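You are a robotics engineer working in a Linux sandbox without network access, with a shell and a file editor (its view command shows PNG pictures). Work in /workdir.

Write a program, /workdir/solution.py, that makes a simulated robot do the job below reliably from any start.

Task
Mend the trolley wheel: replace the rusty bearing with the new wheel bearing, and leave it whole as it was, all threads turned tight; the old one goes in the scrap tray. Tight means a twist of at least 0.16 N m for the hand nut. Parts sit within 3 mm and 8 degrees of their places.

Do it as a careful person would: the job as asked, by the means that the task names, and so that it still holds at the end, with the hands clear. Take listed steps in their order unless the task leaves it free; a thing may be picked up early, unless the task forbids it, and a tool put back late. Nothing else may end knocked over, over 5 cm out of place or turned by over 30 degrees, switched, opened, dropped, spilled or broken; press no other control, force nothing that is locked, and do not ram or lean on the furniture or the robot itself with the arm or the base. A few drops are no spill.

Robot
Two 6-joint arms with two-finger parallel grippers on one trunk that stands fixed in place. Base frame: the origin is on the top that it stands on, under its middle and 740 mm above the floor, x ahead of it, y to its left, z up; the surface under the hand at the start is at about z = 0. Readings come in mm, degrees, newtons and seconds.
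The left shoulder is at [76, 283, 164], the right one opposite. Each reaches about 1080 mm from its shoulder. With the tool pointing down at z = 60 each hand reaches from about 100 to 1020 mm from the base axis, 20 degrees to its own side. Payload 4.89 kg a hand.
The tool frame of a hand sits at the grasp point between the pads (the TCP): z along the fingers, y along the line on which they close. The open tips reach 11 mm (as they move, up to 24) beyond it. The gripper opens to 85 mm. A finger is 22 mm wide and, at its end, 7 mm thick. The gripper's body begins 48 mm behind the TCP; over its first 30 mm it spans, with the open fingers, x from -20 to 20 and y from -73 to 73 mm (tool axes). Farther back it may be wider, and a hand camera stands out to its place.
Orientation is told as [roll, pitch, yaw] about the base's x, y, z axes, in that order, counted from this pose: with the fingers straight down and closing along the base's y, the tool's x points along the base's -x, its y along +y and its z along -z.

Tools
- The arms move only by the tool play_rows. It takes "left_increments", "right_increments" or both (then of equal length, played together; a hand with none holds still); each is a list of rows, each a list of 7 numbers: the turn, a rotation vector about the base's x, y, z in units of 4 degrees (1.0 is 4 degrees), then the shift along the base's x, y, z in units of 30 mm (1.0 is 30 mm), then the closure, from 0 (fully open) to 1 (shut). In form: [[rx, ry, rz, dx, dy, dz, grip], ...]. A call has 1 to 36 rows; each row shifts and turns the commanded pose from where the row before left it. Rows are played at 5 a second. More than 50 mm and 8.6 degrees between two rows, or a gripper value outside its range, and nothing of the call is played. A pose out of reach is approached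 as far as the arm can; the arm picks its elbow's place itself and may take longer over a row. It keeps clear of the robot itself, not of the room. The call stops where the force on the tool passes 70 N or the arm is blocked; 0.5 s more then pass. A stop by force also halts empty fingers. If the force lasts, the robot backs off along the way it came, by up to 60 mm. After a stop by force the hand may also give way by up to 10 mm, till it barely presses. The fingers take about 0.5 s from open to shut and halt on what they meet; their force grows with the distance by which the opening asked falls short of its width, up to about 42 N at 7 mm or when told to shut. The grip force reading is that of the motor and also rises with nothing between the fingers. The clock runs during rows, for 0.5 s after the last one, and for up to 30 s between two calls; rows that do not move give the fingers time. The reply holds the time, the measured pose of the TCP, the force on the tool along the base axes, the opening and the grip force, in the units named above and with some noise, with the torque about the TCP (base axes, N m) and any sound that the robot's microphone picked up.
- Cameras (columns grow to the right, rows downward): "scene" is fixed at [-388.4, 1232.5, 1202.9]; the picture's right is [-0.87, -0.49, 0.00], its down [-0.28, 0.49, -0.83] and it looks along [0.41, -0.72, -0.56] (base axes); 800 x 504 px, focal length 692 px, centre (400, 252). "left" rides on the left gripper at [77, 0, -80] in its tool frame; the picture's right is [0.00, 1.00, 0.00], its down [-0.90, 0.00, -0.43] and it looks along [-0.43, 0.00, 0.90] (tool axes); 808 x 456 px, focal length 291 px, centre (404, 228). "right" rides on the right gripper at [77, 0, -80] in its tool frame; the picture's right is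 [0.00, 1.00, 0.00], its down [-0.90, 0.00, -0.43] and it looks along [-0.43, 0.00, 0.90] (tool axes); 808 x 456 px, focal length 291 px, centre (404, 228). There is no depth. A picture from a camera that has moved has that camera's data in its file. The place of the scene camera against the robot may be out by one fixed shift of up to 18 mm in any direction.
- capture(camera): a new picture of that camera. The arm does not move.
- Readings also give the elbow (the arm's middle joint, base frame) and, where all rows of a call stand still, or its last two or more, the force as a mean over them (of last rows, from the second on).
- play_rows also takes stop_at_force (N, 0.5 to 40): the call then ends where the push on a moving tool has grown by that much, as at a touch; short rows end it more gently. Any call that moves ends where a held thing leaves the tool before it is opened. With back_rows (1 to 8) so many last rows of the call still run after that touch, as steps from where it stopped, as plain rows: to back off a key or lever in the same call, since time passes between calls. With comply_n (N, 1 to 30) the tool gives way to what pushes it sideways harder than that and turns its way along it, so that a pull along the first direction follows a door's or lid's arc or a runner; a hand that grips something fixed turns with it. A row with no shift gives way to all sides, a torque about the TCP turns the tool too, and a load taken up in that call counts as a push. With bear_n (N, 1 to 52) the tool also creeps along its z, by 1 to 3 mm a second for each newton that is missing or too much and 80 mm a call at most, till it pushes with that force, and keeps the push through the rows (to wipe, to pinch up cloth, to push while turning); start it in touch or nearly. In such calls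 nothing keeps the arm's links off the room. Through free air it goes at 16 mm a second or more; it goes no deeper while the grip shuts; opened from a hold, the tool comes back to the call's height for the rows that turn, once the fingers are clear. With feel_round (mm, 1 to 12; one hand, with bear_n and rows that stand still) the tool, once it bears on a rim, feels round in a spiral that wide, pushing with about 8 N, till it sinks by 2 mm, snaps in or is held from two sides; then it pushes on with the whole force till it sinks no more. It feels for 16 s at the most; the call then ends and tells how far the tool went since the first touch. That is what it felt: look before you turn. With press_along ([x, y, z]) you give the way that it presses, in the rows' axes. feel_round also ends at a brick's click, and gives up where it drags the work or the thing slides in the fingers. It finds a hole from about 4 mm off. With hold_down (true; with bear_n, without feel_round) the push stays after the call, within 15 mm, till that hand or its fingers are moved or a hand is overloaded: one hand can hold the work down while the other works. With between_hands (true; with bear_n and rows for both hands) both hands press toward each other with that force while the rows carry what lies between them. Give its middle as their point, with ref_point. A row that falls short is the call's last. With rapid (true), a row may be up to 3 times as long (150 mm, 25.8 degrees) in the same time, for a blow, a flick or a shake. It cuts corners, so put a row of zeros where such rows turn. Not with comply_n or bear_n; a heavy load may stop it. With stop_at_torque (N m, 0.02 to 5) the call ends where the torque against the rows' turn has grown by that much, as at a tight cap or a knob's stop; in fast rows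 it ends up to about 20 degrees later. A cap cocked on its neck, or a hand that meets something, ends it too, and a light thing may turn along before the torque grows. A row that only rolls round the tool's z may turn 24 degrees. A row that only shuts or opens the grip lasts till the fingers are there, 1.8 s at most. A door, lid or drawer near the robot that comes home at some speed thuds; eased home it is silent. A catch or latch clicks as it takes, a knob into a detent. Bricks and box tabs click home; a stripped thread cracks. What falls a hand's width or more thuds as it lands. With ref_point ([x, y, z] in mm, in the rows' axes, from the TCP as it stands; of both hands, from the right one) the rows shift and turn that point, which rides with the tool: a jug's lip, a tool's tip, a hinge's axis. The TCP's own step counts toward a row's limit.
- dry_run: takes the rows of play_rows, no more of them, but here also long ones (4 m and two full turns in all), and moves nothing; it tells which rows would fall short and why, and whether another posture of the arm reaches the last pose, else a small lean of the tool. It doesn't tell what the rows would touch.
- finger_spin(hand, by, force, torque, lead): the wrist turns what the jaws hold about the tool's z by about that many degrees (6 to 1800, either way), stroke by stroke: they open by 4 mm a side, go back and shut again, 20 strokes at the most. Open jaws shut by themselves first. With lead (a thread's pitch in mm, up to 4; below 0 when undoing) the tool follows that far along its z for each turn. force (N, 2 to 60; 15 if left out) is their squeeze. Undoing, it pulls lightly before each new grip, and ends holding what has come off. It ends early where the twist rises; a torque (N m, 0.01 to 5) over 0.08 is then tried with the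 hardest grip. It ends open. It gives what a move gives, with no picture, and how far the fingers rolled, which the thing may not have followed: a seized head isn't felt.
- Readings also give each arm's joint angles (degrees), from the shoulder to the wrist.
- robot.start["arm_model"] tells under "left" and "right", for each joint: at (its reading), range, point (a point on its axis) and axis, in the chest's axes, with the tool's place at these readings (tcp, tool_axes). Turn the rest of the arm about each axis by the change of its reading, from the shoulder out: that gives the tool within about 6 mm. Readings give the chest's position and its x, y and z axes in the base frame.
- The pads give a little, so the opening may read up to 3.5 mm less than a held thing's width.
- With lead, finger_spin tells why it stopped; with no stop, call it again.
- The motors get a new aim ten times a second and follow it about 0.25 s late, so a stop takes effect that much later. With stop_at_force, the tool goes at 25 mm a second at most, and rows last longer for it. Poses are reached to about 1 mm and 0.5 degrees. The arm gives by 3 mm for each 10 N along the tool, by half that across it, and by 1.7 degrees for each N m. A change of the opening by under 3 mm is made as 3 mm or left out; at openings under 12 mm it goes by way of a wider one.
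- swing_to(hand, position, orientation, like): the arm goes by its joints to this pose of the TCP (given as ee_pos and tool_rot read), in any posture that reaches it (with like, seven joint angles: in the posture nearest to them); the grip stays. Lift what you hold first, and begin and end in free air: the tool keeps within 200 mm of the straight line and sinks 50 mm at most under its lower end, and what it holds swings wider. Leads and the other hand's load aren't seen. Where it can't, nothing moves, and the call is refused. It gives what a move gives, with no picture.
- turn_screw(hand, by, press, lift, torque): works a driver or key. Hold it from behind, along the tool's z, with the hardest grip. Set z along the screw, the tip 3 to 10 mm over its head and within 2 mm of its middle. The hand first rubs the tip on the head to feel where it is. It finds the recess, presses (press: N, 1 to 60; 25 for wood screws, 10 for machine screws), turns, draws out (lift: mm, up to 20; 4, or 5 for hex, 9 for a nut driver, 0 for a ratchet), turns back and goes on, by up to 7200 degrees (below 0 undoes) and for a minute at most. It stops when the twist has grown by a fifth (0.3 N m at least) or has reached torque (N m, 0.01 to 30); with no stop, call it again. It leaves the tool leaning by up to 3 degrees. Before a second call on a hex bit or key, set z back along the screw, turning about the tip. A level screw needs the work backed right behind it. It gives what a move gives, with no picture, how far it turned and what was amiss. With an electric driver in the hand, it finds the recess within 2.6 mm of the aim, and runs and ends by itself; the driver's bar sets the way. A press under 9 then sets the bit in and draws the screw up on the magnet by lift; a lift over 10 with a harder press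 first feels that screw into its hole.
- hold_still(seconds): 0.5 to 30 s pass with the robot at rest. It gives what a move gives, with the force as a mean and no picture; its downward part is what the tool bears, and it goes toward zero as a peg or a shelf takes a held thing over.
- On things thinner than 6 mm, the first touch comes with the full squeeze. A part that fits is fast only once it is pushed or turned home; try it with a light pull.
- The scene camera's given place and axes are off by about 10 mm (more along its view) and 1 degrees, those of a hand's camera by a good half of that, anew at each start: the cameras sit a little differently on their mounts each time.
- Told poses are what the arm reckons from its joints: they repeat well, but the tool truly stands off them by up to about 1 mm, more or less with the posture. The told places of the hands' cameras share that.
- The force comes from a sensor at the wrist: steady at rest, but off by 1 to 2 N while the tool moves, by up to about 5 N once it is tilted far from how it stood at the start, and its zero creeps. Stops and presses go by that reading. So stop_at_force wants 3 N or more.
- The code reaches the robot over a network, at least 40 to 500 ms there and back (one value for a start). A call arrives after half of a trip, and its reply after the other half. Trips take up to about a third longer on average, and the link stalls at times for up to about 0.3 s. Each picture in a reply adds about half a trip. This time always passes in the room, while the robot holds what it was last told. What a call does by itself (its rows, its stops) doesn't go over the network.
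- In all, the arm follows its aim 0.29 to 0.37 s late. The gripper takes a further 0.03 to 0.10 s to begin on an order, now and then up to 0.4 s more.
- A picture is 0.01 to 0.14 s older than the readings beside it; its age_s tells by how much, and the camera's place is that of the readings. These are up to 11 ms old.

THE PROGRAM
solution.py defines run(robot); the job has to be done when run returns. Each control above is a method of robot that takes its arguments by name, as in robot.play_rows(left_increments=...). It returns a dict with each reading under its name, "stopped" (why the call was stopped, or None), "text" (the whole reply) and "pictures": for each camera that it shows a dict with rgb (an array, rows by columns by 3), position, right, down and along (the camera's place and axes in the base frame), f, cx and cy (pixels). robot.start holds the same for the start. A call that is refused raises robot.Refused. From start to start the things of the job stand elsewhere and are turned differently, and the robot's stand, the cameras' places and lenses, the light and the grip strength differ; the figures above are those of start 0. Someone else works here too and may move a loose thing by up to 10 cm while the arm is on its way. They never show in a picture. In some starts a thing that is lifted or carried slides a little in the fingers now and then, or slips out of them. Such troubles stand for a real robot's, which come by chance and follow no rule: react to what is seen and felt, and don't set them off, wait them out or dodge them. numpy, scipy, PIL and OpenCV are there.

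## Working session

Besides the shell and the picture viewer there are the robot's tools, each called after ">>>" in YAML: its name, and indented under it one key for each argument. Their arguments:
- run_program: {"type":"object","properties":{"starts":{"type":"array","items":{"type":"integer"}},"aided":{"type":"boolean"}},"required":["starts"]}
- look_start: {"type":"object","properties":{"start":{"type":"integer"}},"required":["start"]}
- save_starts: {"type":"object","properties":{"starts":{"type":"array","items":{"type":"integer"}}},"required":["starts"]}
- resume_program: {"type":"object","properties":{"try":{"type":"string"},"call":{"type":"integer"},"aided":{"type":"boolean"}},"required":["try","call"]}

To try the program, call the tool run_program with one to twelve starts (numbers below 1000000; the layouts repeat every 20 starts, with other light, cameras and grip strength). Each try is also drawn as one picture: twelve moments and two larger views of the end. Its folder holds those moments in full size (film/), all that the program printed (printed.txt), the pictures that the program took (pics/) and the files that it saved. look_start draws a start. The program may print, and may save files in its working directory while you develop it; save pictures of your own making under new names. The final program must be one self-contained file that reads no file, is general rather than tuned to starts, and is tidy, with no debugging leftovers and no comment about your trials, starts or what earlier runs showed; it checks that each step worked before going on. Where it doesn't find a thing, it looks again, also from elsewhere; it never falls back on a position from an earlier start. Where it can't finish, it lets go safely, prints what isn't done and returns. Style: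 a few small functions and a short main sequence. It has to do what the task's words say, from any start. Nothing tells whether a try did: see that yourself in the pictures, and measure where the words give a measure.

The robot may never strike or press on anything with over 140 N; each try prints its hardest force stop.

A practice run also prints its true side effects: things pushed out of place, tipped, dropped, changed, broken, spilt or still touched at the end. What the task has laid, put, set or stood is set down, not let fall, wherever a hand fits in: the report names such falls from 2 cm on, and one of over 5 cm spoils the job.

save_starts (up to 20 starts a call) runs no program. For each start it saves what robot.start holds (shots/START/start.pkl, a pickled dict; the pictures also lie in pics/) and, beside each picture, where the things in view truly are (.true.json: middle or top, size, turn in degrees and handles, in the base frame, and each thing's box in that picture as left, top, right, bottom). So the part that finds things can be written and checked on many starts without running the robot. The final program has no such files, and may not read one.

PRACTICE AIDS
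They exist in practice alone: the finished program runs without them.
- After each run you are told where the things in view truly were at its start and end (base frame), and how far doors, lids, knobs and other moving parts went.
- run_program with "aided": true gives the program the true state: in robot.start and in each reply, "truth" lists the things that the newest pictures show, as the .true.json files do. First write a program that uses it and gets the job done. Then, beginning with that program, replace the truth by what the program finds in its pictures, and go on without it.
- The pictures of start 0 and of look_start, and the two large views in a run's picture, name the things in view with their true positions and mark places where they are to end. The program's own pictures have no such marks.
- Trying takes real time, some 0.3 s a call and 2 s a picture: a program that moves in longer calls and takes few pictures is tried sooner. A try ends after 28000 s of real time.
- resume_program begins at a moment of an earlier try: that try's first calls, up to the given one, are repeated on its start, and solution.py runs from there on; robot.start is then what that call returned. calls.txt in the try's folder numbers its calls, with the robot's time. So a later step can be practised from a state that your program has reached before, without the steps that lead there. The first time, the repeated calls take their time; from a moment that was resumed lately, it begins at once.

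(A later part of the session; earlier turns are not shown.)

>>> run_program:
  starts: [400,401,402,403,404,405,406,407,408,409]
  aided: false

```text
start 400: the program ran to its end; ended at 1148 s after 559 calls; force stops 0; side effects: none; picture: runs/044_start400/film.png
truly, at the start (base frame, mm): wheel bearing middle [109.0, 22.0, 10.0], turned 177.0 degrees; thread guard middle [254.0, 82.0, 113.0], turned -90.0 degrees; spoked wheel middle [254.0, 82.0, 72.0], turned -90.0 degrees; hand nut middle [254.0, 82.0, 135.0], turned -90.0 degrees; hub cap middle [254.0, 82.0, 156.0], turned -90.0 degrees; scrap tray top [282.0, -180.0, 4.0], turned 27.0 degrees; leaflet middle [497.0, 33.0, 133.0], turned -87.0 degrees; light switch rocker middle [636.0, 600.0, 453.0], turned to 7.0 degrees (shut -7.0, open 7.0); scrap tray middle [282.0, -180.0, 15.0], turned 27.0 degrees
truly, at the end (base frame, mm): thread guard middle [254.0, 82.0, 113.0], turned -95.0 degrees; spoked wheel middle [254.0, 82.0, 72.0], turned -99.0 degrees; hand nut middle [254.0, 82.0, 135.0], turned -155.0 degrees; hub cap middle [254.0, 82.0, 156.0], turned -90.0 degrees; rusty bearing middle [281.0, -180.0, 14.0], turned -75.0 degrees; scrap tray top [282.0, -180.0, 4.0], turned 27.0 degrees; leaflet middle [497.0, 33.0, 133.0], turned -87.0 degrees; scrap tray middle [282.0, -180.0, 15.0], turned 27.0 degrees
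truly, parts that move: light switch rocker turns from -7 (shut) to 7 (open) degrees: 7 at the start, 7 to 7 on the way, 7 at the end
The wheel is mended and the rusty bearing is in the scrap tray.

start 401: the program ran to its end; ended at 721 s after 375 calls; force stops 0; side effects: none; picture: runs/044_start401/film.png
truly, at the start (base frame, mm): wheel bearing middle [391.0, -49.0, 10.0], turned 136.0 degrees; wheel bearing middle [354.0, 82.0, 98.0], turned -90.0 degrees; thread guard middle [354.0, 82.0, 32.0], turned -90.0 degrees; thread guard middle [354.0, 82.0, 113.0], turned -90.0 degrees; spoked wheel middle [354.0, 82.0, 72.0], turned -90.0 degrees; axle collar middle [354.0, 82.0, 123.0], turned -90.0 degrees; hand nut middle [354.0, 82.0, 135.0], turned -90.0 degrees; hub cap middle [354.0, 82.0, 156.0], turned -90.0 degrees; rusty bearing middle [354.0, 82.0, 47.0], turned -90.0 degrees; light switch rocker middle [736.0, 600.0, 453.0], turned to 7.0 degrees (shut -7.0, open 7.0); leaflet middle [567.0, 0.0, 133.0], turned -83.0 degrees
truly, at the end (base frame, mm): wheel bearing middle [354.0, 82.0, 47.0], turned 136.0 degrees; wheel bearing middle [355.0, 82.0, 98.0], turned -90.0 degrees; thread guard middle [354.0, 82.0, 32.0], turned -90.0 degrees; thread guard middle [354.0, 82.0, 113.0], turned -90.0 degrees; spoked wheel middle [354.0, 82.0, 72.0], turned -90.0 degrees; axle collar middle [354.0, 82.0, 123.0], turned -90.0 degrees; hand nut middle [354.0, 82.0, 135.0], turned -125.0 degrees; hub cap middle [354.0, 82.0, 156.0], turned -90.0 degrees; rusty bearing middle [259.0, -101.0, 14.0], turned -60.0 degrees; scrap tray top [260.0, -102.0, 4.0], turned 37.0 degrees; leaflet middle [567.0, 0.0, 133.0], turned -83.0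 degrees; scrap tray middle [260.0, -102.0, 15.0], turned 37.0 degrees
truly, parts that move: light switch rocker turns from -7 (shut) to 7 (open) degrees: 7 at the start, 7 to 7 on the way, 7 at the end
The wheel is mended and the rusty bearing is in the scrap tray.

start 402: the program ran to its end; ended at 769 s after 421 calls; force stops 0; side effects: none; picture: runs/044_start402/film.png
truly, at the start (base frame, mm): wheel bearing middle [243.0, -84.0, 10.0], turned 74.0 degrees; thread guard middle [204.0, 32.0, 113.0], turned -90.0 degrees; spoked wheel middle [204.0, 32.0, 72.0], turned -90.0 degrees; axle collar middle [204.0, 32.0, 123.0], turned -90.0 degrees; hand nut middle [204.0, 32.0, 135.0], turned -90.0 degrees; hub cap middle [204.0, 32.0, 156.0], turned -90.0 degrees; leaflet middle [459.0, 124.0, 133.0], turned -93.0 degrees
truly, at the end (base frame, mm): wheel bearing middle [204.0, 32.0, 47.0], turned 59.0 degrees; thread guard middle [204.0, 32.0, 113.0], turned -90.0 degrees; spoked wheel middle [204.0, 33.0, 72.0], turned -90.0 degrees; axle collar middle [204.0, 32.0, 123.0], turned -90.0 degrees; hand nut middle [204.0, 32.0, 135.0], turned -155.0 degrees; hub cap middle [204.0, 32.0, 156.0], turned -90.0 degrees; rusty bearing middle [157.0, -266.0, 14.0], turned -15.0 degrees; scrap tray top [162.0, -270.0, 4.0], turned 132.0 degrees; leaflet middle [459.0, 124.0, 133.0], turned -93.0 degrees; scrap tray middle [162.0, -270.0, 15.0], turned 132.0 degrees
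The wheel is mended and the rusty bearing is in the scrap tray.

start 403: the program ran to its end; ended at 847 s after 409 calls; force stops 0; side effects: none; picture: runs/044_start403/film.png
truly, at the start (base frame, mm): wheel bearing middle [28.0, -131.0, 10.0], turned -33.0 degrees; thread guard middle [254.0, 82.0, 113.0], turned -90.0 degrees; spoked wheel middle [254.0, 82.0, 72.0], turned -90.0 degrees; axle collar middle [254.0, 82.0, 123.0], turned -90.0 degrees; hand nut middle [254.0, 82.0, 135.0], turned -90.0 degrees; hub cap middle [254.0, 82.0, 156.0], turned -90.0 degrees; scrap tray top [279.0, -91.0, 4.0], turned -142.0 degrees; leaflet middle [520.0, 115.0, 133.0], turned -90.0 degrees; scrap tray middle [279.0, -91.0, 15.0], turned -142.0 degrees
truly, at the end (base frame, mm): thread guard middle [254.0, 82.0, 113.0], turned -90.0 degrees; spoked wheel middle [253.0, 82.0, 72.0], turned -90.0 degrees; hand nut middle [254.0, 82.0, 135.0], turned -157.0 degrees; hub cap middle [254.0, 82.0, 156.0], turned -90.0 degrees; rusty bearing middle [279.0, -90.0, 14.0], turned -56.0 degrees; scrap tray top [279.0, -91.0, 4.0], turned -142.0 degrees; leaflet middle [520.0, 115.0, 133.0], turned -90.0 degrees; scrap tray middle [279.0, -91.0, 15.0], turned -142.0 degrees
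The wheel is mended and the rusty bearing is in the scrap tray.

start 404: the program ran to its end; ended at 797 s after 396 calls; force stops 0; side effects: none; picture: runs/044_start404/film.png
truly, at the start (base frame, mm): wheel bearing middle [115.0, -27.0, 10.0], turned -17.0 degrees; thread guard middle [204.0, 82.0, 113.0], turned -90.0 degrees; spoked wheel middle [204.0, 82.0, 72.0], turned -90.0 degrees; hand nut middle [204.0, 82.0, 135.0], turned -90.0 degrees; hub cap middle [204.0, 82.0, 156.0], turned -90.0 degrees; scrap tray top [156.0, -151.0, 4.0], turned 78.0 degrees; leaflet middle [459.0, 51.0, 133.0], turned -88.0 degrees
truly, at the end (base frame, mm): thread guard middle [204.0, 82.0, 113.0], turned -90.0 degrees; spoked wheel middle [204.0, 82.0, 72.0], turned -90.0 degrees; hand nut middle [204.0, 82.0, 135.0], turned -155.0 degrees; hub cap middle [204.0, 82.0, 156.0], turned -90.0 degrees; rusty bearing middle [154.0, -151.0, 14.0], turned -15.0 degrees; scrap tray top [156.0, -151.0, 4.0], turned 78.0 degrees; leaflet middle [459.0, 51.0, 133.0], turned -88.0 degrees; scrap tray middle [156.0, -151.0, 15.0], turned 78.0 degrees
The wheel is mended and the rusty bearing is in the scrap tray.

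start 405: the program ran to its end; ended at 711 s after 380 calls; force stops 0; side effects: none; picture: runs/044_start405/film.png
truly, at the start (base frame, mm): wheel bearing middle [186.0, -180.0, 10.0], turned 53.0 degrees; thread guard middle [304.0, 82.0, 113.0], turned -90.0 degrees; spoked wheel middle [304.0, 82.0, 72.0], turned -90.0 degrees; axle collar middle [304.0, 82.0, 123.0], turned -90.0 degrees; hand nut middle [304.0, 82.0, 135.0], turned -90.0 degrees; hub cap middle [304.0, 82.0, 156.0], turned -90.0 degrees; scrap tray top [456.0, -131.0, 4.0], turned -3.0 degrees; leaflet middle [552.0, 147.0, 133.0], turned -90.0 degrees; scrap tray middle [456.0, -131.0, 15.0], turned -3.0 degrees
truly, at the end (base frame, mm): thread guard middle [304.0, 82.0, 113.0], turned -90.0 degrees; spoked wheel middle [304.0, 81.0, 72.0], turned -90.0 degrees; axle collar middle [305.0, 82.0, 123.0], turned -90.0 degrees; hand nut middle [304.0, 82.0, 135.0], turned -149.0 degrees; hub cap middle [304.0, 82.0, 156.0], turned -98.0 degrees; rusty bearing middle [458.0, -130.0, 14.0], turned -69.0 degrees; scrap tray top [456.0, -131.0, 4.0], turned -3.0 degrees; leaflet middle [552.0, 147.0, 133.0], turned -90.0 degrees; scrap tray middle [456.0, -131.0, 15.0], turned -3.0 degrees
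The wheel is mended and the rusty bearing is in the scrap tray.

start 406: the program ran to its end; ended at 922 s after 486 calls; force stops 0; side effects: none; picture: runs/044_start406/film.png
truly, at the start (base frame, mm): wheel bearing middle [51.0, -163.0, 10.0], turned -113.0 degrees; thread guard middle [254.0, -18.0, 113.0], turned -90.0 degrees; spoked wheel middle [254.0, -18.0, 72.0], turned -90.0 degrees; hand nut middle [254.0, -18.0, 135.0], turned -90.0 degrees; hub cap middle [254.0, -18.0, 156.0], turned -90.0 degrees; scrap tray top [366.0, -302.0, 4.0], turned -84.0 degrees; leaflet middle [460.0, 37.0, 133.0], turned -96.0 degrees; scrap tray middle [366.0, -302.0, 15.0], turned -84.0 degrees
truly, at the end (base frame, mm): thread guard middle [254.0, -18.0, 113.0], turned -83.0 degrees; spoked wheel middle [254.0, -18.0, 72.0], turned -90.0 degrees; hand nut middle [254.0, -18.0, 135.0], turned 116.0 degrees; hub cap middle [254.0, -18.0, 156.0], turned -83.0 degrees; rusty bearing middle [366.0, -302.0, 14.0], turned -90.0 degrees; scrap tray top [366.0, -302.0, 4.0], turned -84.0 degrees; leaflet middle [460.0, 37.0, 133.0], turned -96.0 degrees; scrap tray middle [366.0, -302.0, 15.0], turned -84.0 degrees
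The wheel is mended and the rusty bearing is in the scrap tray.

start 407: the program ran to its end; ended at 788 s after 412 calls; force stops 0; side effects: none; picture: runs/044_start407/film.png
truly, at the start (base frame, mm): thread guard middle [254.0, 82.0, 113.0], turned -90.0 degrees; spoked wheel middle [254.0, 82.0, 72.0], turned -90.0 degrees; axle collar middle [254.0, 82.0, 123.0], turned -90.0 degrees; hand nut middle [254.0, 82.0, 135.0], turned -90.0 degrees; hub cap middle [254.0, 82.0, 156.0], turned -90.0 degrees; scrap tray top [251.0, -193.0, 4.0], turned -95.0 degrees; leaflet middle [486.0, 99.0, 133.0], turned -96.0 degrees
truly, at the end (base frame, mm): thread guard middle [254.0, 81.0, 113.0], turned -90.0 degrees; spoked wheel middle [255.0, 82.0, 72.0], turned -90.0 degrees; axle collar middle [254.0, 82.0, 123.0], turned -90.0 degrees; hand nut middle [254.0, 82.0, 135.0], turned -152.0 degrees; hub cap middle [254.0, 82.0, 156.0], turned -90.0 degrees; rusty bearing middle [250.0, -193.0, 14.0], turned -1.0 degrees; scrap tray top [251.0, -193.0, 4.0], turned -95.0 degrees; leaflet middle [486.0, 99.0, 133.0], turned -96.0 degrees; scrap tray middle [251.0, -193.0, 15.0], turned -95.0 degrees
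The wheel is mended and the rusty bearing is in the scrap tray.

start 408: the program ran to its end; ended at 867 s after 429 calls; force stops 0; side effects: none; picture: runs/044_start408/film.png
truly, at the start (base frame, mm): wheel bearing middle [434.0, -50.0, 10.0], turned 2.0 degrees; wheel bearing middle [354.0, 82.0, 98.0], turned -90.0 degrees; thread guard middle [354.0, 82.0, 32.0], turned -90.0 degrees; thread guard middle [354.0, 82.0, 113.0], turned -90.0 degrees; spoked wheel middle [354.0, 82.0, 72.0], turned -90.0 degrees; axle collar middle [354.0, 82.0, 123.0], turned -90.0 degrees; hand nut middle [354.0, 82.0, 135.0], turned -90.0 degrees; hub cap middle [354.0, 82.0, 156.0], turned -90.0 degrees; leaflet middle [589.0, -1.0, 133.0], turned -94.0 degrees
truly, at the end (base frame, mm): wheel bearing middle [354.0, 83.0, 47.0], turned 31.0 degrees; thread guard middle [353.0, 82.0, 32.0], turned -90.0 degrees; thread guard middle [354.0, 82.0, 113.0], turned -40.0 degrees; spoked wheel middle [355.0, 83.0, 72.0], turned -90.0 degrees; axle collar middle [354.0, 82.0, 123.0], turned -90.0 degrees; hand nut middle [354.0, 82.0, 135.0], turned -157.0 degrees; hub cap middle [354.0, 82.0, 156.0], turned -105.0 degrees; rusty bearing middle [212.0, -197.0, 14.0], turned -45.0 degrees; scrap tray top [207.0, -197.0, 4.0], turned -179.0 degrees; leaflet middle [589.0, -1.0, 133.0], turned -94.0 degrees; scrap tray middle [207.0, -197.0, 15.0], turned -179.0 degrees
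The wheel is mended and the rusty bearing is in the scrap tray.

start 409: the program ran to its end; ended at 785 s after 384 calls; force stops 0; side effects: none; picture: runs/044_start409/film.png
truly, at the start (base frame, mm): wheel bearing middle [290.0, -70.0, 10.0], turned 148.0 degrees; wheel bearing middle [354.0, 82.0, 98.0], turned -90.0 degrees; thread guard middle [354.0, 82.0, 32.0], turned -90.0 degrees; thread guard middle [354.0, 82.0, 113.0], turned -90.0 degrees; spoked wheel middle [354.0, 82.0, 72.0], turned -90.0 degrees; axle collar middle [354.0, 82.0, 123.0], turned -90.0 degrees; hand nut middle [354.0, 82.0, 135.0], turned -90.0 degrees; hub cap middle [354.0, 82.0, 156.0], turned -90.0 degrees; scrap tray top [427.0, -229.0, 4.0], turned -84.0 degrees; scrap tray middle [427.0, -229.0, 15.0], turned -84.0 degrees; leaflet middle [600.0, 82.0, 133.0], turned -89.0 degrees
truly, at the end (base frame, mm): wheel bearing middle [354.0, 82.0, 47.0], turned 148.0 degrees; wheel bearing middle [354.0, 82.0, 98.0], turned -89.0 degrees; thread guard middle [353.0, 82.0, 32.0], turned -89.0 degrees; thread guard middle [354.0, 82.0, 113.0], turned -84.0 degrees; spoked wheel middle [354.0, 82.0, 72.0], turned -90.0 degrees; axle collar middle [354.0, 82.0, 123.0], turned -78.0 degrees; hand nut middle [354.0, 82.0, 135.0], turned -126.0 degrees; hub cap middle [354.0, 82.0, 156.0], turned -90.0 degrees; rusty bearing middle [428.0, -229.0, 14.0], turned -165.0 degrees; scrap tray top [427.0, -229.0, 4.0], turned -84.0 degrees; leaflet middle [600.0, 82.0, 133.0], turned -89.0 degrees; scrap tray middle [427.0, -229.0, 15.0], turned -84.0 degrees
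The wheel is mended and the rusty bearing is in the scrap tray.
```

View /workdir/runs/044_start400/film.png

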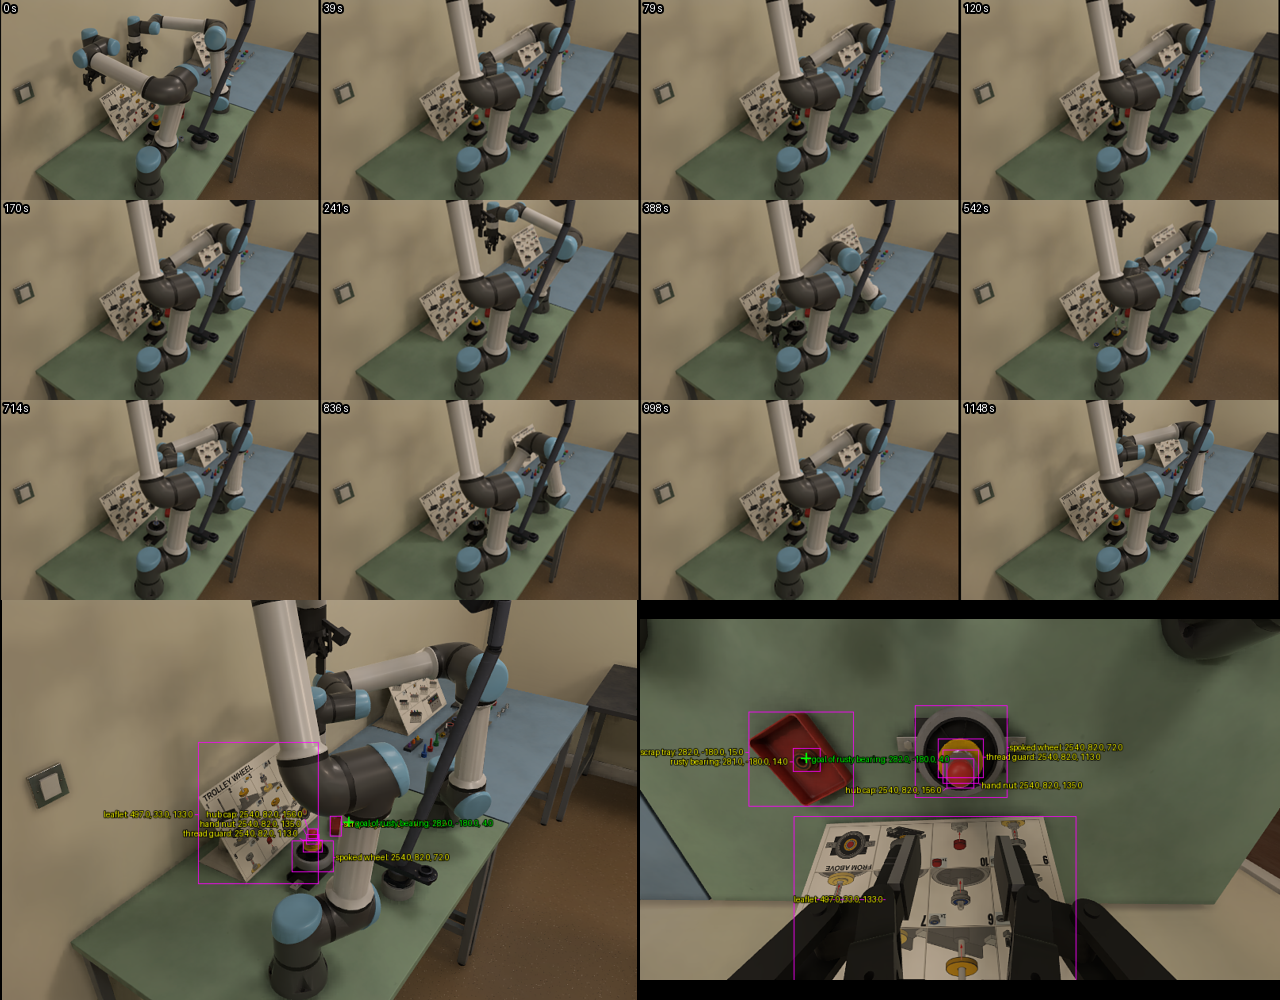

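```bash
cd /workdir && cat dev/recov.py; python3 dev/recov.py 044; ls runs/044_start400; tail -n 30 runs/044_start406/calls.txt | cut -c1-220
```

```text
import sys,glob,json,os
run=sys.argv[1]
for d in sorted(glob.glob(f'runs/{run}_start*')):
    calls=[l.split() for l in open(d+'/calls.txt')]
    caps=[(int(c[0]),float(c[1])) for c in calls if c[3]=='capture']
    js=sorted(glob.glob(d+'/pics/*_right.json'))[1:]
    ev=[]
    for (n,t),j in zip(caps,js):
        p=json.load(open(j))['position']
        if p[2]>470 and t>60:
            if not ev or t-ev[-1][1]>25: ev.append([t,t,n,os.path.basename(j)[:3]])
            ev[-1][1]=t
    print(d,len(caps),len(js),'surveys at',[(e[0],e[2],e[3]) for e in ev])
runs/044_start400 105 105 surveys at [(241.9, 121, '151'), (612.9, 310, '356'), (727.9, 374, '423')]
runs/044_start401 55 55 surveys at []
runs/044_start402 55 55 surveys at []
runs/044_start403 64 64 surveys at []
runs/044_start404 55 55 surveys at []
runs/044_start405 55 55 surveys at []
runs/044_start406 84 84 surveys at [(532.3, 304, '348')]
runs/044_start407 64 64 surveys at []
runs/044_start408 68 68 surveys at [(274.7, 150, '182')]
runs/044_start409 55 55 surveys at []
calls.txt
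film
film.png
pics
printed.txt
solution.py
457 877.6 s play_rows
458 877.7 s capture
459 878.5 s dry_run
460 884.5 s play_rows
461 884.6 s capture
462 884.8 s dry_run
463 888.3 s play_rows
464 888.4 s capture
465 888.6 s dry_run
466 892.4 s play_rows
467 892.5 s capture
468 893.6 s dry_run
469 898.5 s play_rows
470 899.7 s play_rows
471 899.8 s capture
472 903.3 s play_rows
473 903.4 s capture
474 904.6 s play_rows
475 906.0 s play_rows
476 906.2 s dry_run
477 907.7 s play_rows
478 910.5 s play_rows
479 912.7 s play_rows
480 913.9 s play_rows
481 915.6 s play_rows
482 915.7 s capture
483 916.8 s play_rows
484 920.1 s play_rows
485 921.1 s play_rows
486 922.0 s play_rows
```

>>> run_program:
  starts: [410,411,412,413,414,415,416,417,418,419]
  aided: false

```text
start 410: the program ran to its end; ended at 740 s after 386 calls; force stops 0; side effects: none; picture: runs/045_start410/film.png
truly, at the start (base frame, mm): wheel bearing middle [341.0, 115.0, 10.0], turned -78.0 degrees; thread guard middle [254.0, 82.0, 113.0], turned -90.0 degrees; spoked wheel middle [254.0, 82.0, 72.0], turned -90.0 degrees; axle collar middle [254.0, 82.0, 123.0], turned -90.0 degrees; hand nut middle [254.0, 82.0, 135.0], turned -90.0 degrees; hub cap middle [254.0, 82.0, 156.0], turned -90.0 degrees; scrap tray top [198.0, -177.0, 4.0], turned -78.0 degrees; leaflet middle [480.0, 48.0, 133.0], turned -91.0 degrees
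truly, at the end (base frame, mm): wheel bearing middle [254.0, 82.0, 47.0], turned -47.0 degrees; thread guard middle [254.0, 82.0, 113.0], turned -90.0 degrees; spoked wheel middle [254.0, 82.0, 72.0], turned -89.0 degrees; axle collar middle [254.0, 82.0, 123.0], turned -45.0 degrees; hand nut middle [254.0, 82.0, 135.0], turned -147.0 degrees; hub cap middle [254.0, 82.0, 156.0], turned -91.0 degrees; rusty bearing middle [199.0, -176.0, 14.0], turned 0.0 degrees; scrap tray top [199.0, -177.0, 4.0], turned -78.0 degrees; leaflet middle [480.0, 48.0, 133.0], turned -91.0 degrees; scrap tray middle [199.0, -177.0, 15.0], turned -78.0 degrees
The wheel is mended and the rusty bearing is in the scrap tray.

start 411: the program ran to its end; ended at 723 s after 381 calls; force stops 0; side effects: none; picture: runs/045_start411/film.png
truly, at the start (base frame, mm): wheel bearing middle [173.0, -121.0, 10.0], turned -65.0 degrees; thread guard middle [354.0, 32.0, 113.0], turned -90.0 degrees; spoked wheel middle [354.0, 32.0, 72.0], turned -90.0 degrees; axle collar middle [354.0, 32.0, 123.0], turned -90.0 degrees; hand nut middle [354.0, 32.0, 135.0], turned -90.0 degrees; hub cap middle [354.0, 32.0, 156.0], turned -90.0 degrees; scrap tray top [513.0, -163.0, 4.0], turned -96.0 degrees; leaflet middle [595.0, 140.0, 133.0], turned -89.0 degrees; scrap tray middle [513.0, -163.0, 15.0], turned -96.0 degrees
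truly, at the end (base frame, mm): thread guard middle [355.0, 32.0, 113.0], turned -96.0 degrees; spoked wheel middle [354.0, 32.0, 72.0], turned -89.0 degrees; hand nut middle [354.0, 32.0, 135.0], turned -125.0 degrees; hub cap middle [354.0, 32.0, 156.0], turned -90.0 degrees; rusty bearing middle [513.0, -161.0, 14.0], turned -90.0 degrees; scrap tray top [513.0, -163.0, 4.0], turned -96.0 degrees; leaflet middle [595.0, 140.0, 133.0], turned -89.0 degrees; scrap tray middle [513.0, -163.0, 15.0], turned -96.0 degrees
The wheel is mended and the rusty bearing is in the scrap tray.

start 412: the program ran to its end; ended at 844 s after 413 calls; force stops 0; side effects: none; picture: runs/045_start412/film.png
truly, at the start (base frame, mm): wheel bearing middle [138.0, -3.0, 10.0], turned 123.0 degrees; thread guard middle [254.0, -18.0, 113.0], turned -90.0 degrees; spoked wheel middle [254.0, -18.0, 72.0], turned -90.0 degrees; hand nut middle [254.0, -18.0, 135.0], turned -90.0 degrees; hub cap middle [254.0, -18.0, 156.0], turned -90.0 degrees; scrap tray top [284.0, -273.0, 4.0], turned -93.0 degrees; leaflet middle [472.0, 43.0, 133.0], turned -98.0 degrees
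truly, at the end (base frame, mm): thread guard middle [254.0, -18.0, 113.0], turned -91.0 degrees; spoked wheel middle [253.0, -19.0, 72.0], turned -90.0 degrees; hand nut middle [254.0, -18.0, 135.0], turned -126.0 degrees; hub cap middle [254.0, -18.0, 156.0], turned -89.0 degrees; rusty bearing middle [282.0, -273.0, 14.0], turned -75.0 degrees; scrap tray top [284.0, -273.0, 4.0], turned -93.0 degrees; leaflet middle [472.0, 43.0, 133.0], turned -98.0 degrees; scrap tray middle [284.0, -273.0, 15.0], turned -93.0 degrees
The wheel is mended and the rusty bearing is in the scrap tray.

start 413: the program ran to its end; ended at 763 s after 387 calls; force stops 0; side effects: none; picture: runs/045_start413/film.png
truly, at the start (base frame, mm): wheel bearing middle [221.0, -72.0, 10.0], turned -79.0 degrees; thread guard middle [254.0, 82.0, 113.0], turned -90.0 degrees; spoked wheel middle [254.0, 82.0, 72.0], turned -90.0 degrees; hand nut middle [254.0, 82.0, 135.0], turned -90.0 degrees; hub cap middle [254.0, 82.0, 156.0], turned -90.0 degrees; scrap tray top [275.0, -279.0, 4.0], turned -173.0 degrees; leaflet middle [493.0, 22.0, 133.0], turned -91.0 degrees
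truly, at the end (base frame, mm): thread guard middle [254.0, 82.0, 113.0], turned -90.0 degrees; spoked wheel middle [254.0, 82.0, 72.0], turned -90.0 degrees; hand nut middle [254.0, 82.0, 135.0], turned -155.0 degrees; hub cap middle [254.0, 82.0, 156.0], turned -90.0 degrees; rusty bearing middle [276.0, -277.0, 14.0], turned -75.0 degrees; scrap tray top [275.0, -279.0, 4.0], turned -173.0 degrees; leaflet middle [493.0, 22.0, 133.0], turned -91.0 degrees
The wheel is mended and the rusty bearing is in the scrap tray.

start 414: the program ran to its end; ended at 815 s after 389 calls; force stops 0; side effects: none; picture: runs/045_start414/film.png
truly, at the start (base frame, mm): wheel bearing middle [68.0, -113.0, 10.0], turned 27.0 degrees; thread guard middle [254.0, 82.0, 113.0], turned -90.0 degrees; spoked wheel middle [254.0, 82.0, 72.0], turned -90.0 degrees; hand nut middle [254.0, 82.0, 135.0], turned -90.0 degrees; hub cap middle [254.0, 82.0, 156.0], turned -90.0 degrees; scrap tray top [205.0, -115.0, 4.0], turned 93.0 degrees; leaflet middle [489.0, 151.0, 133.0], turned -87.0 degrees
truly, at the end (base frame, mm): thread guard middle [254.0, 82.0, 113.0], turned -91.0 degrees; spoked wheel middle [254.0, 82.0, 72.0], turned -91.0 degrees; hand nut middle [254.0, 82.0, 135.0], turned -146.0 degrees; hub cap middle [254.0, 82.0, 156.0], turned -90.0 degrees; rusty bearing middle [204.0, -115.0, 14.0], turned -180.0 degrees; scrap tray top [205.0, -115.0, 4.0], turned 93.0 degrees; leaflet middle [489.0, 151.0, 133.0], turned -87.0 degrees; scrap tray middle [205.0, -115.0, 15.0], turned 93.0 degrees
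The wheel is mended and the rusty bearing is in the scrap tray.

start 415: the program ran to its end; ended at 795 s after 426 calls; force stops 0; side effects: none; picture: runs/045_start415/film.png
truly, at the start (base frame, mm): wheel bearing middle [170.0, -233.0, 10.0], turned -105.0 degrees; thread guard middle [254.0, 32.0, 113.0], turned -90.0 degrees; spoked wheel middle [254.0, 32.0, 72.0], turned -90.0 degrees; axle collar middle [254.0, 32.0, 123.0], turned -90.0 degrees; hand nut middle [254.0, 32.0, 135.0], turned -90.0 degrees; hub cap middle [254.0, 32.0, 156.0], turned -90.0 degrees; scrap tray top [144.0, -109.0, 4.0], turned -155.0 degrees; leaflet middle [443.0, 151.0, 133.0], turned -87.0 degrees
truly, at the end (base frame, mm): thread guard middle [254.0, 32.0, 113.0], turned -90.0 degrees; spoked wheel middle [254.0, 32.0, 72.0], turned -90.0 degrees; axle collar middle [254.0, 33.0, 123.0], turned -90.0 degrees; hand nut middle [254.0, 32.0, 135.0], turned -132.0 degrees; hub cap middle [254.0, 32.0, 156.0], turned -91.0 degrees; rusty bearing middle [141.0, -109.0, 14.0], turned -45.0 degrees; scrap tray top [144.0, -109.0, 4.0], turned -155.0 degrees; leaflet middle [443.0, 151.0, 133.0], turned -87.0 degrees; scrap tray middle [144.0, -109.0, 15.0], turned -155.0 degrees
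The wheel is mended and the rusty bearing is in the scrap tray.

start 416: the program ran to its end; ended at 1795 s after 1029 calls; force stops 0; side effects: none; picture: runs/045_start416/film.png
truly, at the start (base frame, mm): wheel bearing middle [199.0, -224.0, 10.0], turned 131.0 degrees; wheel bearing middle [304.0, -18.0, 98.0], turned -90.0 degrees; thread guard middle [304.0, -18.0, 32.0], turned -90.0 degrees; thread guard middle [304.0, -18.0, 113.0], turned -90.0 degrees; spoked wheel middle [304.0, -18.0, 72.0], turned -90.0 degrees; axle collar middle [304.0, -18.0, 123.0], turned -90.0 degrees; hand nut middle [304.0, -18.0, 135.0], turned -90.0 degrees; hub cap middle [304.0, -18.0, 156.0], turned -90.0 degrees; scrap tray top [452.0, -262.0, 4.0], turned -114.0 degrees; leaflet middle [539.0, 70.0, 133.0], turned -85.0 degrees; scrap tray middle [452.0, -262.0, 15.0], turned -114.0 degrees
truly, at the end (base frame, mm): wheel bearing middle [177.0, -300.0, 10.0], turned 129.0 degrees; wheel bearing middle [332.0, -240.0, 10.0], turned -90.0 degrees; thread guard middle [304.0, -18.0, 32.0], turned -90.0 degrees; thread guard middle [440.0, -416.0, 6.0], turned -90.0 degrees; spacer tube middle [540.0, -365.0, 16.0], turned -90.0 degrees; spoked wheel middle [148.0, 112.0, 27.0], turned -90.0 degrees; axle collar middle [172.0, -96.0, 5.0], turned -89.0 degrees; hand nut middle [319.0, 151.0, 8.0], turned -134.0 degrees; hub cap middle [356.0, -164.0, 10.0], turned -105.0 degrees; rusty bearing middle [452.0, -262.0, 14.0], turned -30.0 degrees; scrap tray top [452.0, -262.0, 4.0], turned -114.0 degrees; leaflet middle [539.0, 70.0, 133.0], turned -85.0 degrees; scrap tray middle [452.0, -262.0, 15.0], turned -114.0 degrees
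Stopped, as the new bearing is not to be found. Not done: refit the new bearing, refit the spacer, refit the wheel, refit the upper bearing, refit the thread guard, refit the axle collar, refit the hand nut, refit the hub cap

start 417: the program ran to its end; ended at 759 s after 409 calls; force stops 0; side effects: none; picture: runs/045_start417/film.png
truly, at the start (base frame, mm): wheel bearing middle [193.0, -183.0, 10.0], turned 153.0 degrees; thread guard middle [254.0, 82.0, 113.0], turned -90.0 degrees; spoked wheel middle [254.0, 82.0, 72.0], turned -90.0 degrees; hand nut middle [254.0, 82.0, 135.0], turned -90.0 degrees; hub cap middle [254.0, 82.0, 156.0], turned -90.0 degrees; leaflet middle [508.0, 144.0, 133.0], turned -92.0 degrees; light switch rocker middle [636.0, 600.0, 453.0], turned to 7.0 degrees (shut -7.0, open 7.0); scrap tray middle [314.0, -66.0, 15.0], turned -167.0 degrees
truly, at the end (base frame, mm): thread guard middle [254.0, 82.0, 113.0], turned -90.0 degrees; spoked wheel middle [254.0, 82.0, 72.0], turned -90.0 degrees; hand nut middle [254.0, 82.0, 135.0], turned -156.0 degrees; hub cap middle [254.0, 82.0, 156.0], turned -90.0 degrees; rusty bearing middle [313.0, -66.0, 14.0], turned -90.0 degrees; scrap tray top [314.0, -66.0, 4.0], turned -167.0 degrees; scrap tray middle [314.0, -66.0, 15.0], turned -167.0 degrees; leaflet middle [508.0, 144.0, 133.0], turned -92.0 degrees
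truly, parts that move: light switch rocker turns from -7 (shut) to 7 (open) degrees: 7 at the start, 7 to 7 on the way, 7 at the end
The wheel is mended and the rusty bearing is in the scrap tray.

start 418: the program ran to its end; ended at 721 s after 382 calls; force stops 0; side effects: none; picture: runs/045_start418/film.png
truly, at the start (base frame, mm): wheel bearing middle [299.0, -266.0, 10.0], turned -143.0 degrees; thread guard middle [354.0, -18.0, 113.0], turned -90.0 degrees; spoked wheel middle [354.0, -18.0, 72.0], turned -90.0 degrees; axle collar middle [354.0, -18.0, 123.0], turned -90.0 degrees; hand nut middle [354.0, -18.0, 135.0], turned -90.0 degrees; hub cap middle [354.0, -18.0, 156.0], turned -90.0 degrees; scrap tray top [414.0, -298.0, 4.0], turned -115.0 degrees; leaflet middle [582.0, 61.0, 133.0], turned -80.0 degrees; scrap tray middle [414.0, -298.0, 15.0], turned -115.0 degrees
truly, at the end (base frame, mm): wheel bearing middle [354.0, -18.0, 47.0], turned -159.0 degrees; thread guard middle [354.0, -18.0, 113.0], turned -90.0 degrees; spoked wheel middle [354.0, -18.0, 72.0], turned -90.0 degrees; axle collar middle [354.0, -18.0, 123.0], turned -90.0 degrees; hand nut middle [354.0, -18.0, 135.0], turned -128.0 degrees; hub cap middle [354.0, -18.0, 156.0], turned -90.0 degrees; rusty bearing middle [415.0, -297.0, 14.0], turned -30.0 degrees; scrap tray top [414.0, -298.0, 4.0], turned -115.0 degrees; leaflet middle [582.0, 61.0, 133.0], turned -80.0 degrees; scrap tray middle [414.0, -298.0, 15.0], turned -115.0 degrees
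The wheel is mended and the rusty bearing is in the scrap tray.

start 419: the program ran to its end; ended at 823 s after 432 calls; force stops 0; side effects: none; picture: runs/045_start419/film.png
truly, at the start (base frame, mm): wheel bearing middle [266.0, -93.0, 10.0], turned -15.0 degrees; thread guard middle [254.0, 82.0, 113.0], turned -90.0 degrees; spoked wheel middle [254.0, 82.0, 72.0], turned -90.0 degrees; axle collar middle [254.0, 82.0, 123.0], turned -90.0 degrees; hand nut middle [254.0, 82.0, 135.0], turned -90.0 degrees; hub cap middle [254.0, 82.0, 156.0], turned -90.0 degrees; scrap tray top [202.0, -227.0, 4.0], turned -76.0 degrees; leaflet middle [489.0, 31.0, 133.0], turned -89.0 degrees
truly, at the end (base frame, mm): thread guard middle [254.0, 82.0, 113.0], turned -96.0 degrees; spoked wheel middle [254.0, 82.0, 72.0], turned -90.0 degrees; axle collar middle [254.0, 82.0, 123.0], turned -90.0 degrees; hand nut middle [254.0, 82.0, 135.0], turned -155.0 degrees; hub cap middle [254.0, 82.0, 156.0], turned -90.0 degrees; rusty bearing middle [202.0, -226.0, 14.0], turned 0.0 degrees; scrap tray top [202.0, -227.0, 4.0], turned -76.0 degrees; leaflet middle [489.0, 31.0, 133.0], turned -89.0 degrees; scrap tray middle [202.0, -227.0, 15.0], turned -76.0 degrees
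The wheel is mended and the rusty bearing is in the scrap tray.
```

```bash
cd /workdir && python3 dev/recov.py 045; ls dev; cat dev/evsheet.py; cat dev/hook.py | head -120; ls runs/045_start416/pics | wc -l
```

```text
runs/045_start410 55 55 surveys at []
runs/045_start411 55 55 surveys at []
runs/045_start412 64 64 surveys at []
runs/045_start413 55 55 surveys at []
runs/045_start414 55 55 surveys at []
runs/045_start415 67 67 surveys at [(274.2, 161, '193')]
runs/045_start416 289 289 surveys at [(270.9, 153, '102'), (680.2, 389, '340'), (820.7, 471, '428'), (963.7, 555, '514'), (1100.6, 635, '601'), (1241.9, 717, '683'), (1385.2, 800, '768'), (1526.4, 881, '853'), (1669.7, 964, '935')]
runs/045_start417 64 64 surveys at []
runs/045_start418 55 55 surveys at []
runs/045_start419 68 68 surveys at [(323.4, 181, '216')]
base.py
benches.py
brief.py
build.sh
cal1.py
cal2.py
clean_v2.py
clean_v3.py
clean_v4.py
drop.py
drops.py
evsheet.py
exp_survey.py
exp_tilt.py
fake.py
feelwall.py
flip.py
hook.py
lay.py
mounts.pkl
off.py
parks.py
prop.py
recov.py
sheet.py
src_v1
sub.py
sum.py
t210.py
t210b.py
t_drop.py
t_hover.py
wall.py
import sys,glob,os,cv2,numpy as np
def sheet(d,num,out,before=6,after=10):
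    ps=sorted(glob.glob(d+'/pics/*_right.png'))
    i=[os.path.basename(p)[:3] for p in ps].index(num)
    ims=[]
    for p in ps[max(i-before,0):i+after]:
        im=cv2.resize(cv2.imread(p),(484,273),interpolation=cv2.INTER_AREA)
        cv2.putText(im,os.path.basename(p)[:3],(4,18),0,0.6,(0,255,255),2); ims.append(im)
    while len(ims)%4: ims.append(ims[0]*0)
    cv2.imwrite(out,np.vstack([np.hstack(ims[k:k+4]) for k in range(0,len(ims),4)]))
sheet(sys.argv[1],sys.argv[2],sys.argv[3])


# ---- development hook
import pickle as _pk, time as _time
np.set_printoptions(precision=1, suppress=True, linewidth=200)
_S = {'n': 0, 't': 0, 'drops': 0}
_print = print
_logf = open('log.txt', 'w')
DROP = 0.0
def print(*a):
    _print(*a, file=_logf); _logf.flush()
    if str(a[0]).startswith(('Stopped', 'The wheel', 'end t')): _print(*[str(x)[:110] for x in a])
def _txt(x):
    return x.name if isinstance(x, Part) else 'grip%.0f' % x.pitch if isinstance(x, Grip) else str(x) if isinstance(x, (int, float, np.ndarray)) and np.size(x) < 6 else '_'
def _wrap(cls, name, after=None, big=False):
    f = getattr(cls, name)
    def g(self, *a, **k):
        hand = self if isinstance(self, Hand) else self.hand
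        tag = name + '(' + ','.join(map(_txt, a[-3:])) + ')'
        if big: print('==', tag, 't', _S['t'], 'call', _S['n']); _S['tag'] = tag
        try: r = f(self, *a, **k)
        except Trouble as e:
            if not hasattr(e, 'told'): e.told = 1; print('  !!', tag, e, hand.pose, hand.width, 'call', _S['n'])
            raise
        if after: print('  ', tag, '->', after(self, hand, a, r))
        return r
    setattr(cls, name, g)
class _Rob:
    def __init__(s, r): s.r = r; s.start = r.start; s.Refused = r.Refused; s.dice = np.random.default_rng(int(r.start['pictures']['right']['rgb'].sum()) % 100000)
    def __getattr__(s, n):
        def call(**k):
            _S['n'] += 1; hand = _S.get('hand'); rows = k.get('right_increments')
            if n == 'play_rows' and hand and hand.grip and len(k) == 1 and len(rows) > 3 and hand.pose[2] > 30 and not (hand.grip.part is NUT and abs(rows[0][2]) > 0.5 and abs(rows[0][3]) + abs(rows[0][4]) < 0.01) and s.dice.random() < DROP * (0.5 if _S['t'] - _S.get('last drop', -99) < 150 else 1):
                i = int(s.dice.integers(0, len(rows) - 1)); _S['drops'] += 1; _S['last drop'] = _S['t']
                print('  ** DROP', hand.grip.part.name, 'row', i, 'of', len(rows), 'from', hand.pose)
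                s.r.play_rows(right_increments=rows[:i] + [r[:6] + [1 - (hand.width + 4) / 85] for r in rows[i:i + 4]]); _S['n'] += 1
                k = {'right_increments': [[0] * 6 + [rows[0][6]]]}
            r = getattr(s.r, n)(**k); _S['last'] = r
            if 'time' in r: _S['t'] = r['time']; _S['read'] = r
            if n != 'dry_run':
                for l in r['text'].splitlines():
                    if not l.startswith(('time', 'stops so far', 'left_', 'right_', 'chest', 'right joints allow', 'left joints allow', 'head pan')) and 'as much as was asked' not in l and n != 'capture': print('      >>', _S['n'], l[:200])
            elif 'every row' not in r['text']: print('      dry:', r['text'][:120].replace('\n', ' '))
            return r
        return call
_look = Hand.look
def _l(self, canopies):
    v = _look(self, canopies); t = _S['last'].get('truth'); _S['truth'] = t
    screens = [self.turn.apply(finger_points(self.width, side)) + self.pose[:3] for side in (-1, 1)]
    if self.grip: screens.append(self.grip.part.points(self.grip.part_at(self.pose)))
    _pk.dump({'pic': v.picture, 'fingers': screens, 'canopies': canopies, 'mount': v.mount.copy(), 'truth': t, 'pose': self.pose, 'width': self.width, 'tag': _S.get('tag'), 'n': _S['n']}, open('v%04d.pkl' % _S['n'], 'wb'))
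    return v
Hand.look = _l
_sighting = sighting
def sighting(views, part, poses, witnesses=1):
    t0 = _time.process_time(); pose, fit = _sighting(views, part, poses, witnesses); note = ''
    c = [o for o in _S.get('truth') or [] if 'tilt' in o]
    if c:
        o = min(c, key=lambda o: np.linalg.norm(o['centre'] - pose[:3])); note = '| %s err %s tilt %s' % (o['name'], pose[:3] - o['centre'], o['tilt'])
    print('   see', _S['n'], part.name, pose, 'fit %.2f' % fit, 'v%d' % len(views), '%.1fs' % (_time.process_time() - t0), note)
    return pose, fit
def _gb(job, hand, a, r):
    b = job.bench; _S['hand'] = hand
    _pk.dump(b.__dict__ | {'poses': None}, open('bench.pkl', 'wb'))
    return b.axle, 'mount', hand.mount, 'bracket', b.bracket, 'tray', b.tray, 'leaf', b.leaflet, 'edge', b.far_edge
_st = lambda j, h, a, r: '%s %s w %s F %s' % (r, h.pose, h.width, _S['read']['right_ft_force'])
for _n in ('pick_up', 'put_on', 'set_down', 'search', 'recover'): _wrap(Job, _n, big=True)
_wrap(Job, 'map_bench', _gb); _wrap(Job, 'spot_tray', lambda j, h, a, r: j.bench.tray); _wrap(Job, 'approach', lambda j, h, a, r: (_txt(r[0]), r[0] is a[0].grip, h.pose))
_wrap(Hand, 'feel_to', _st); _wrap(Hand, 'close', _st); _wrap(Hand, 'move')
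_wrap(Job, 'tighten', lambda j, h, a, r: 'z %.1f T %.2f' % (h.pose[2], h.twist))
_run = run
def run(robot):
    _run(_Rob(robot)); print('end t', _S['t'], 'calls', _S['n'], 'test drops', _S['drops'], 'cpu %.0f' % _time.process_time())
584
```

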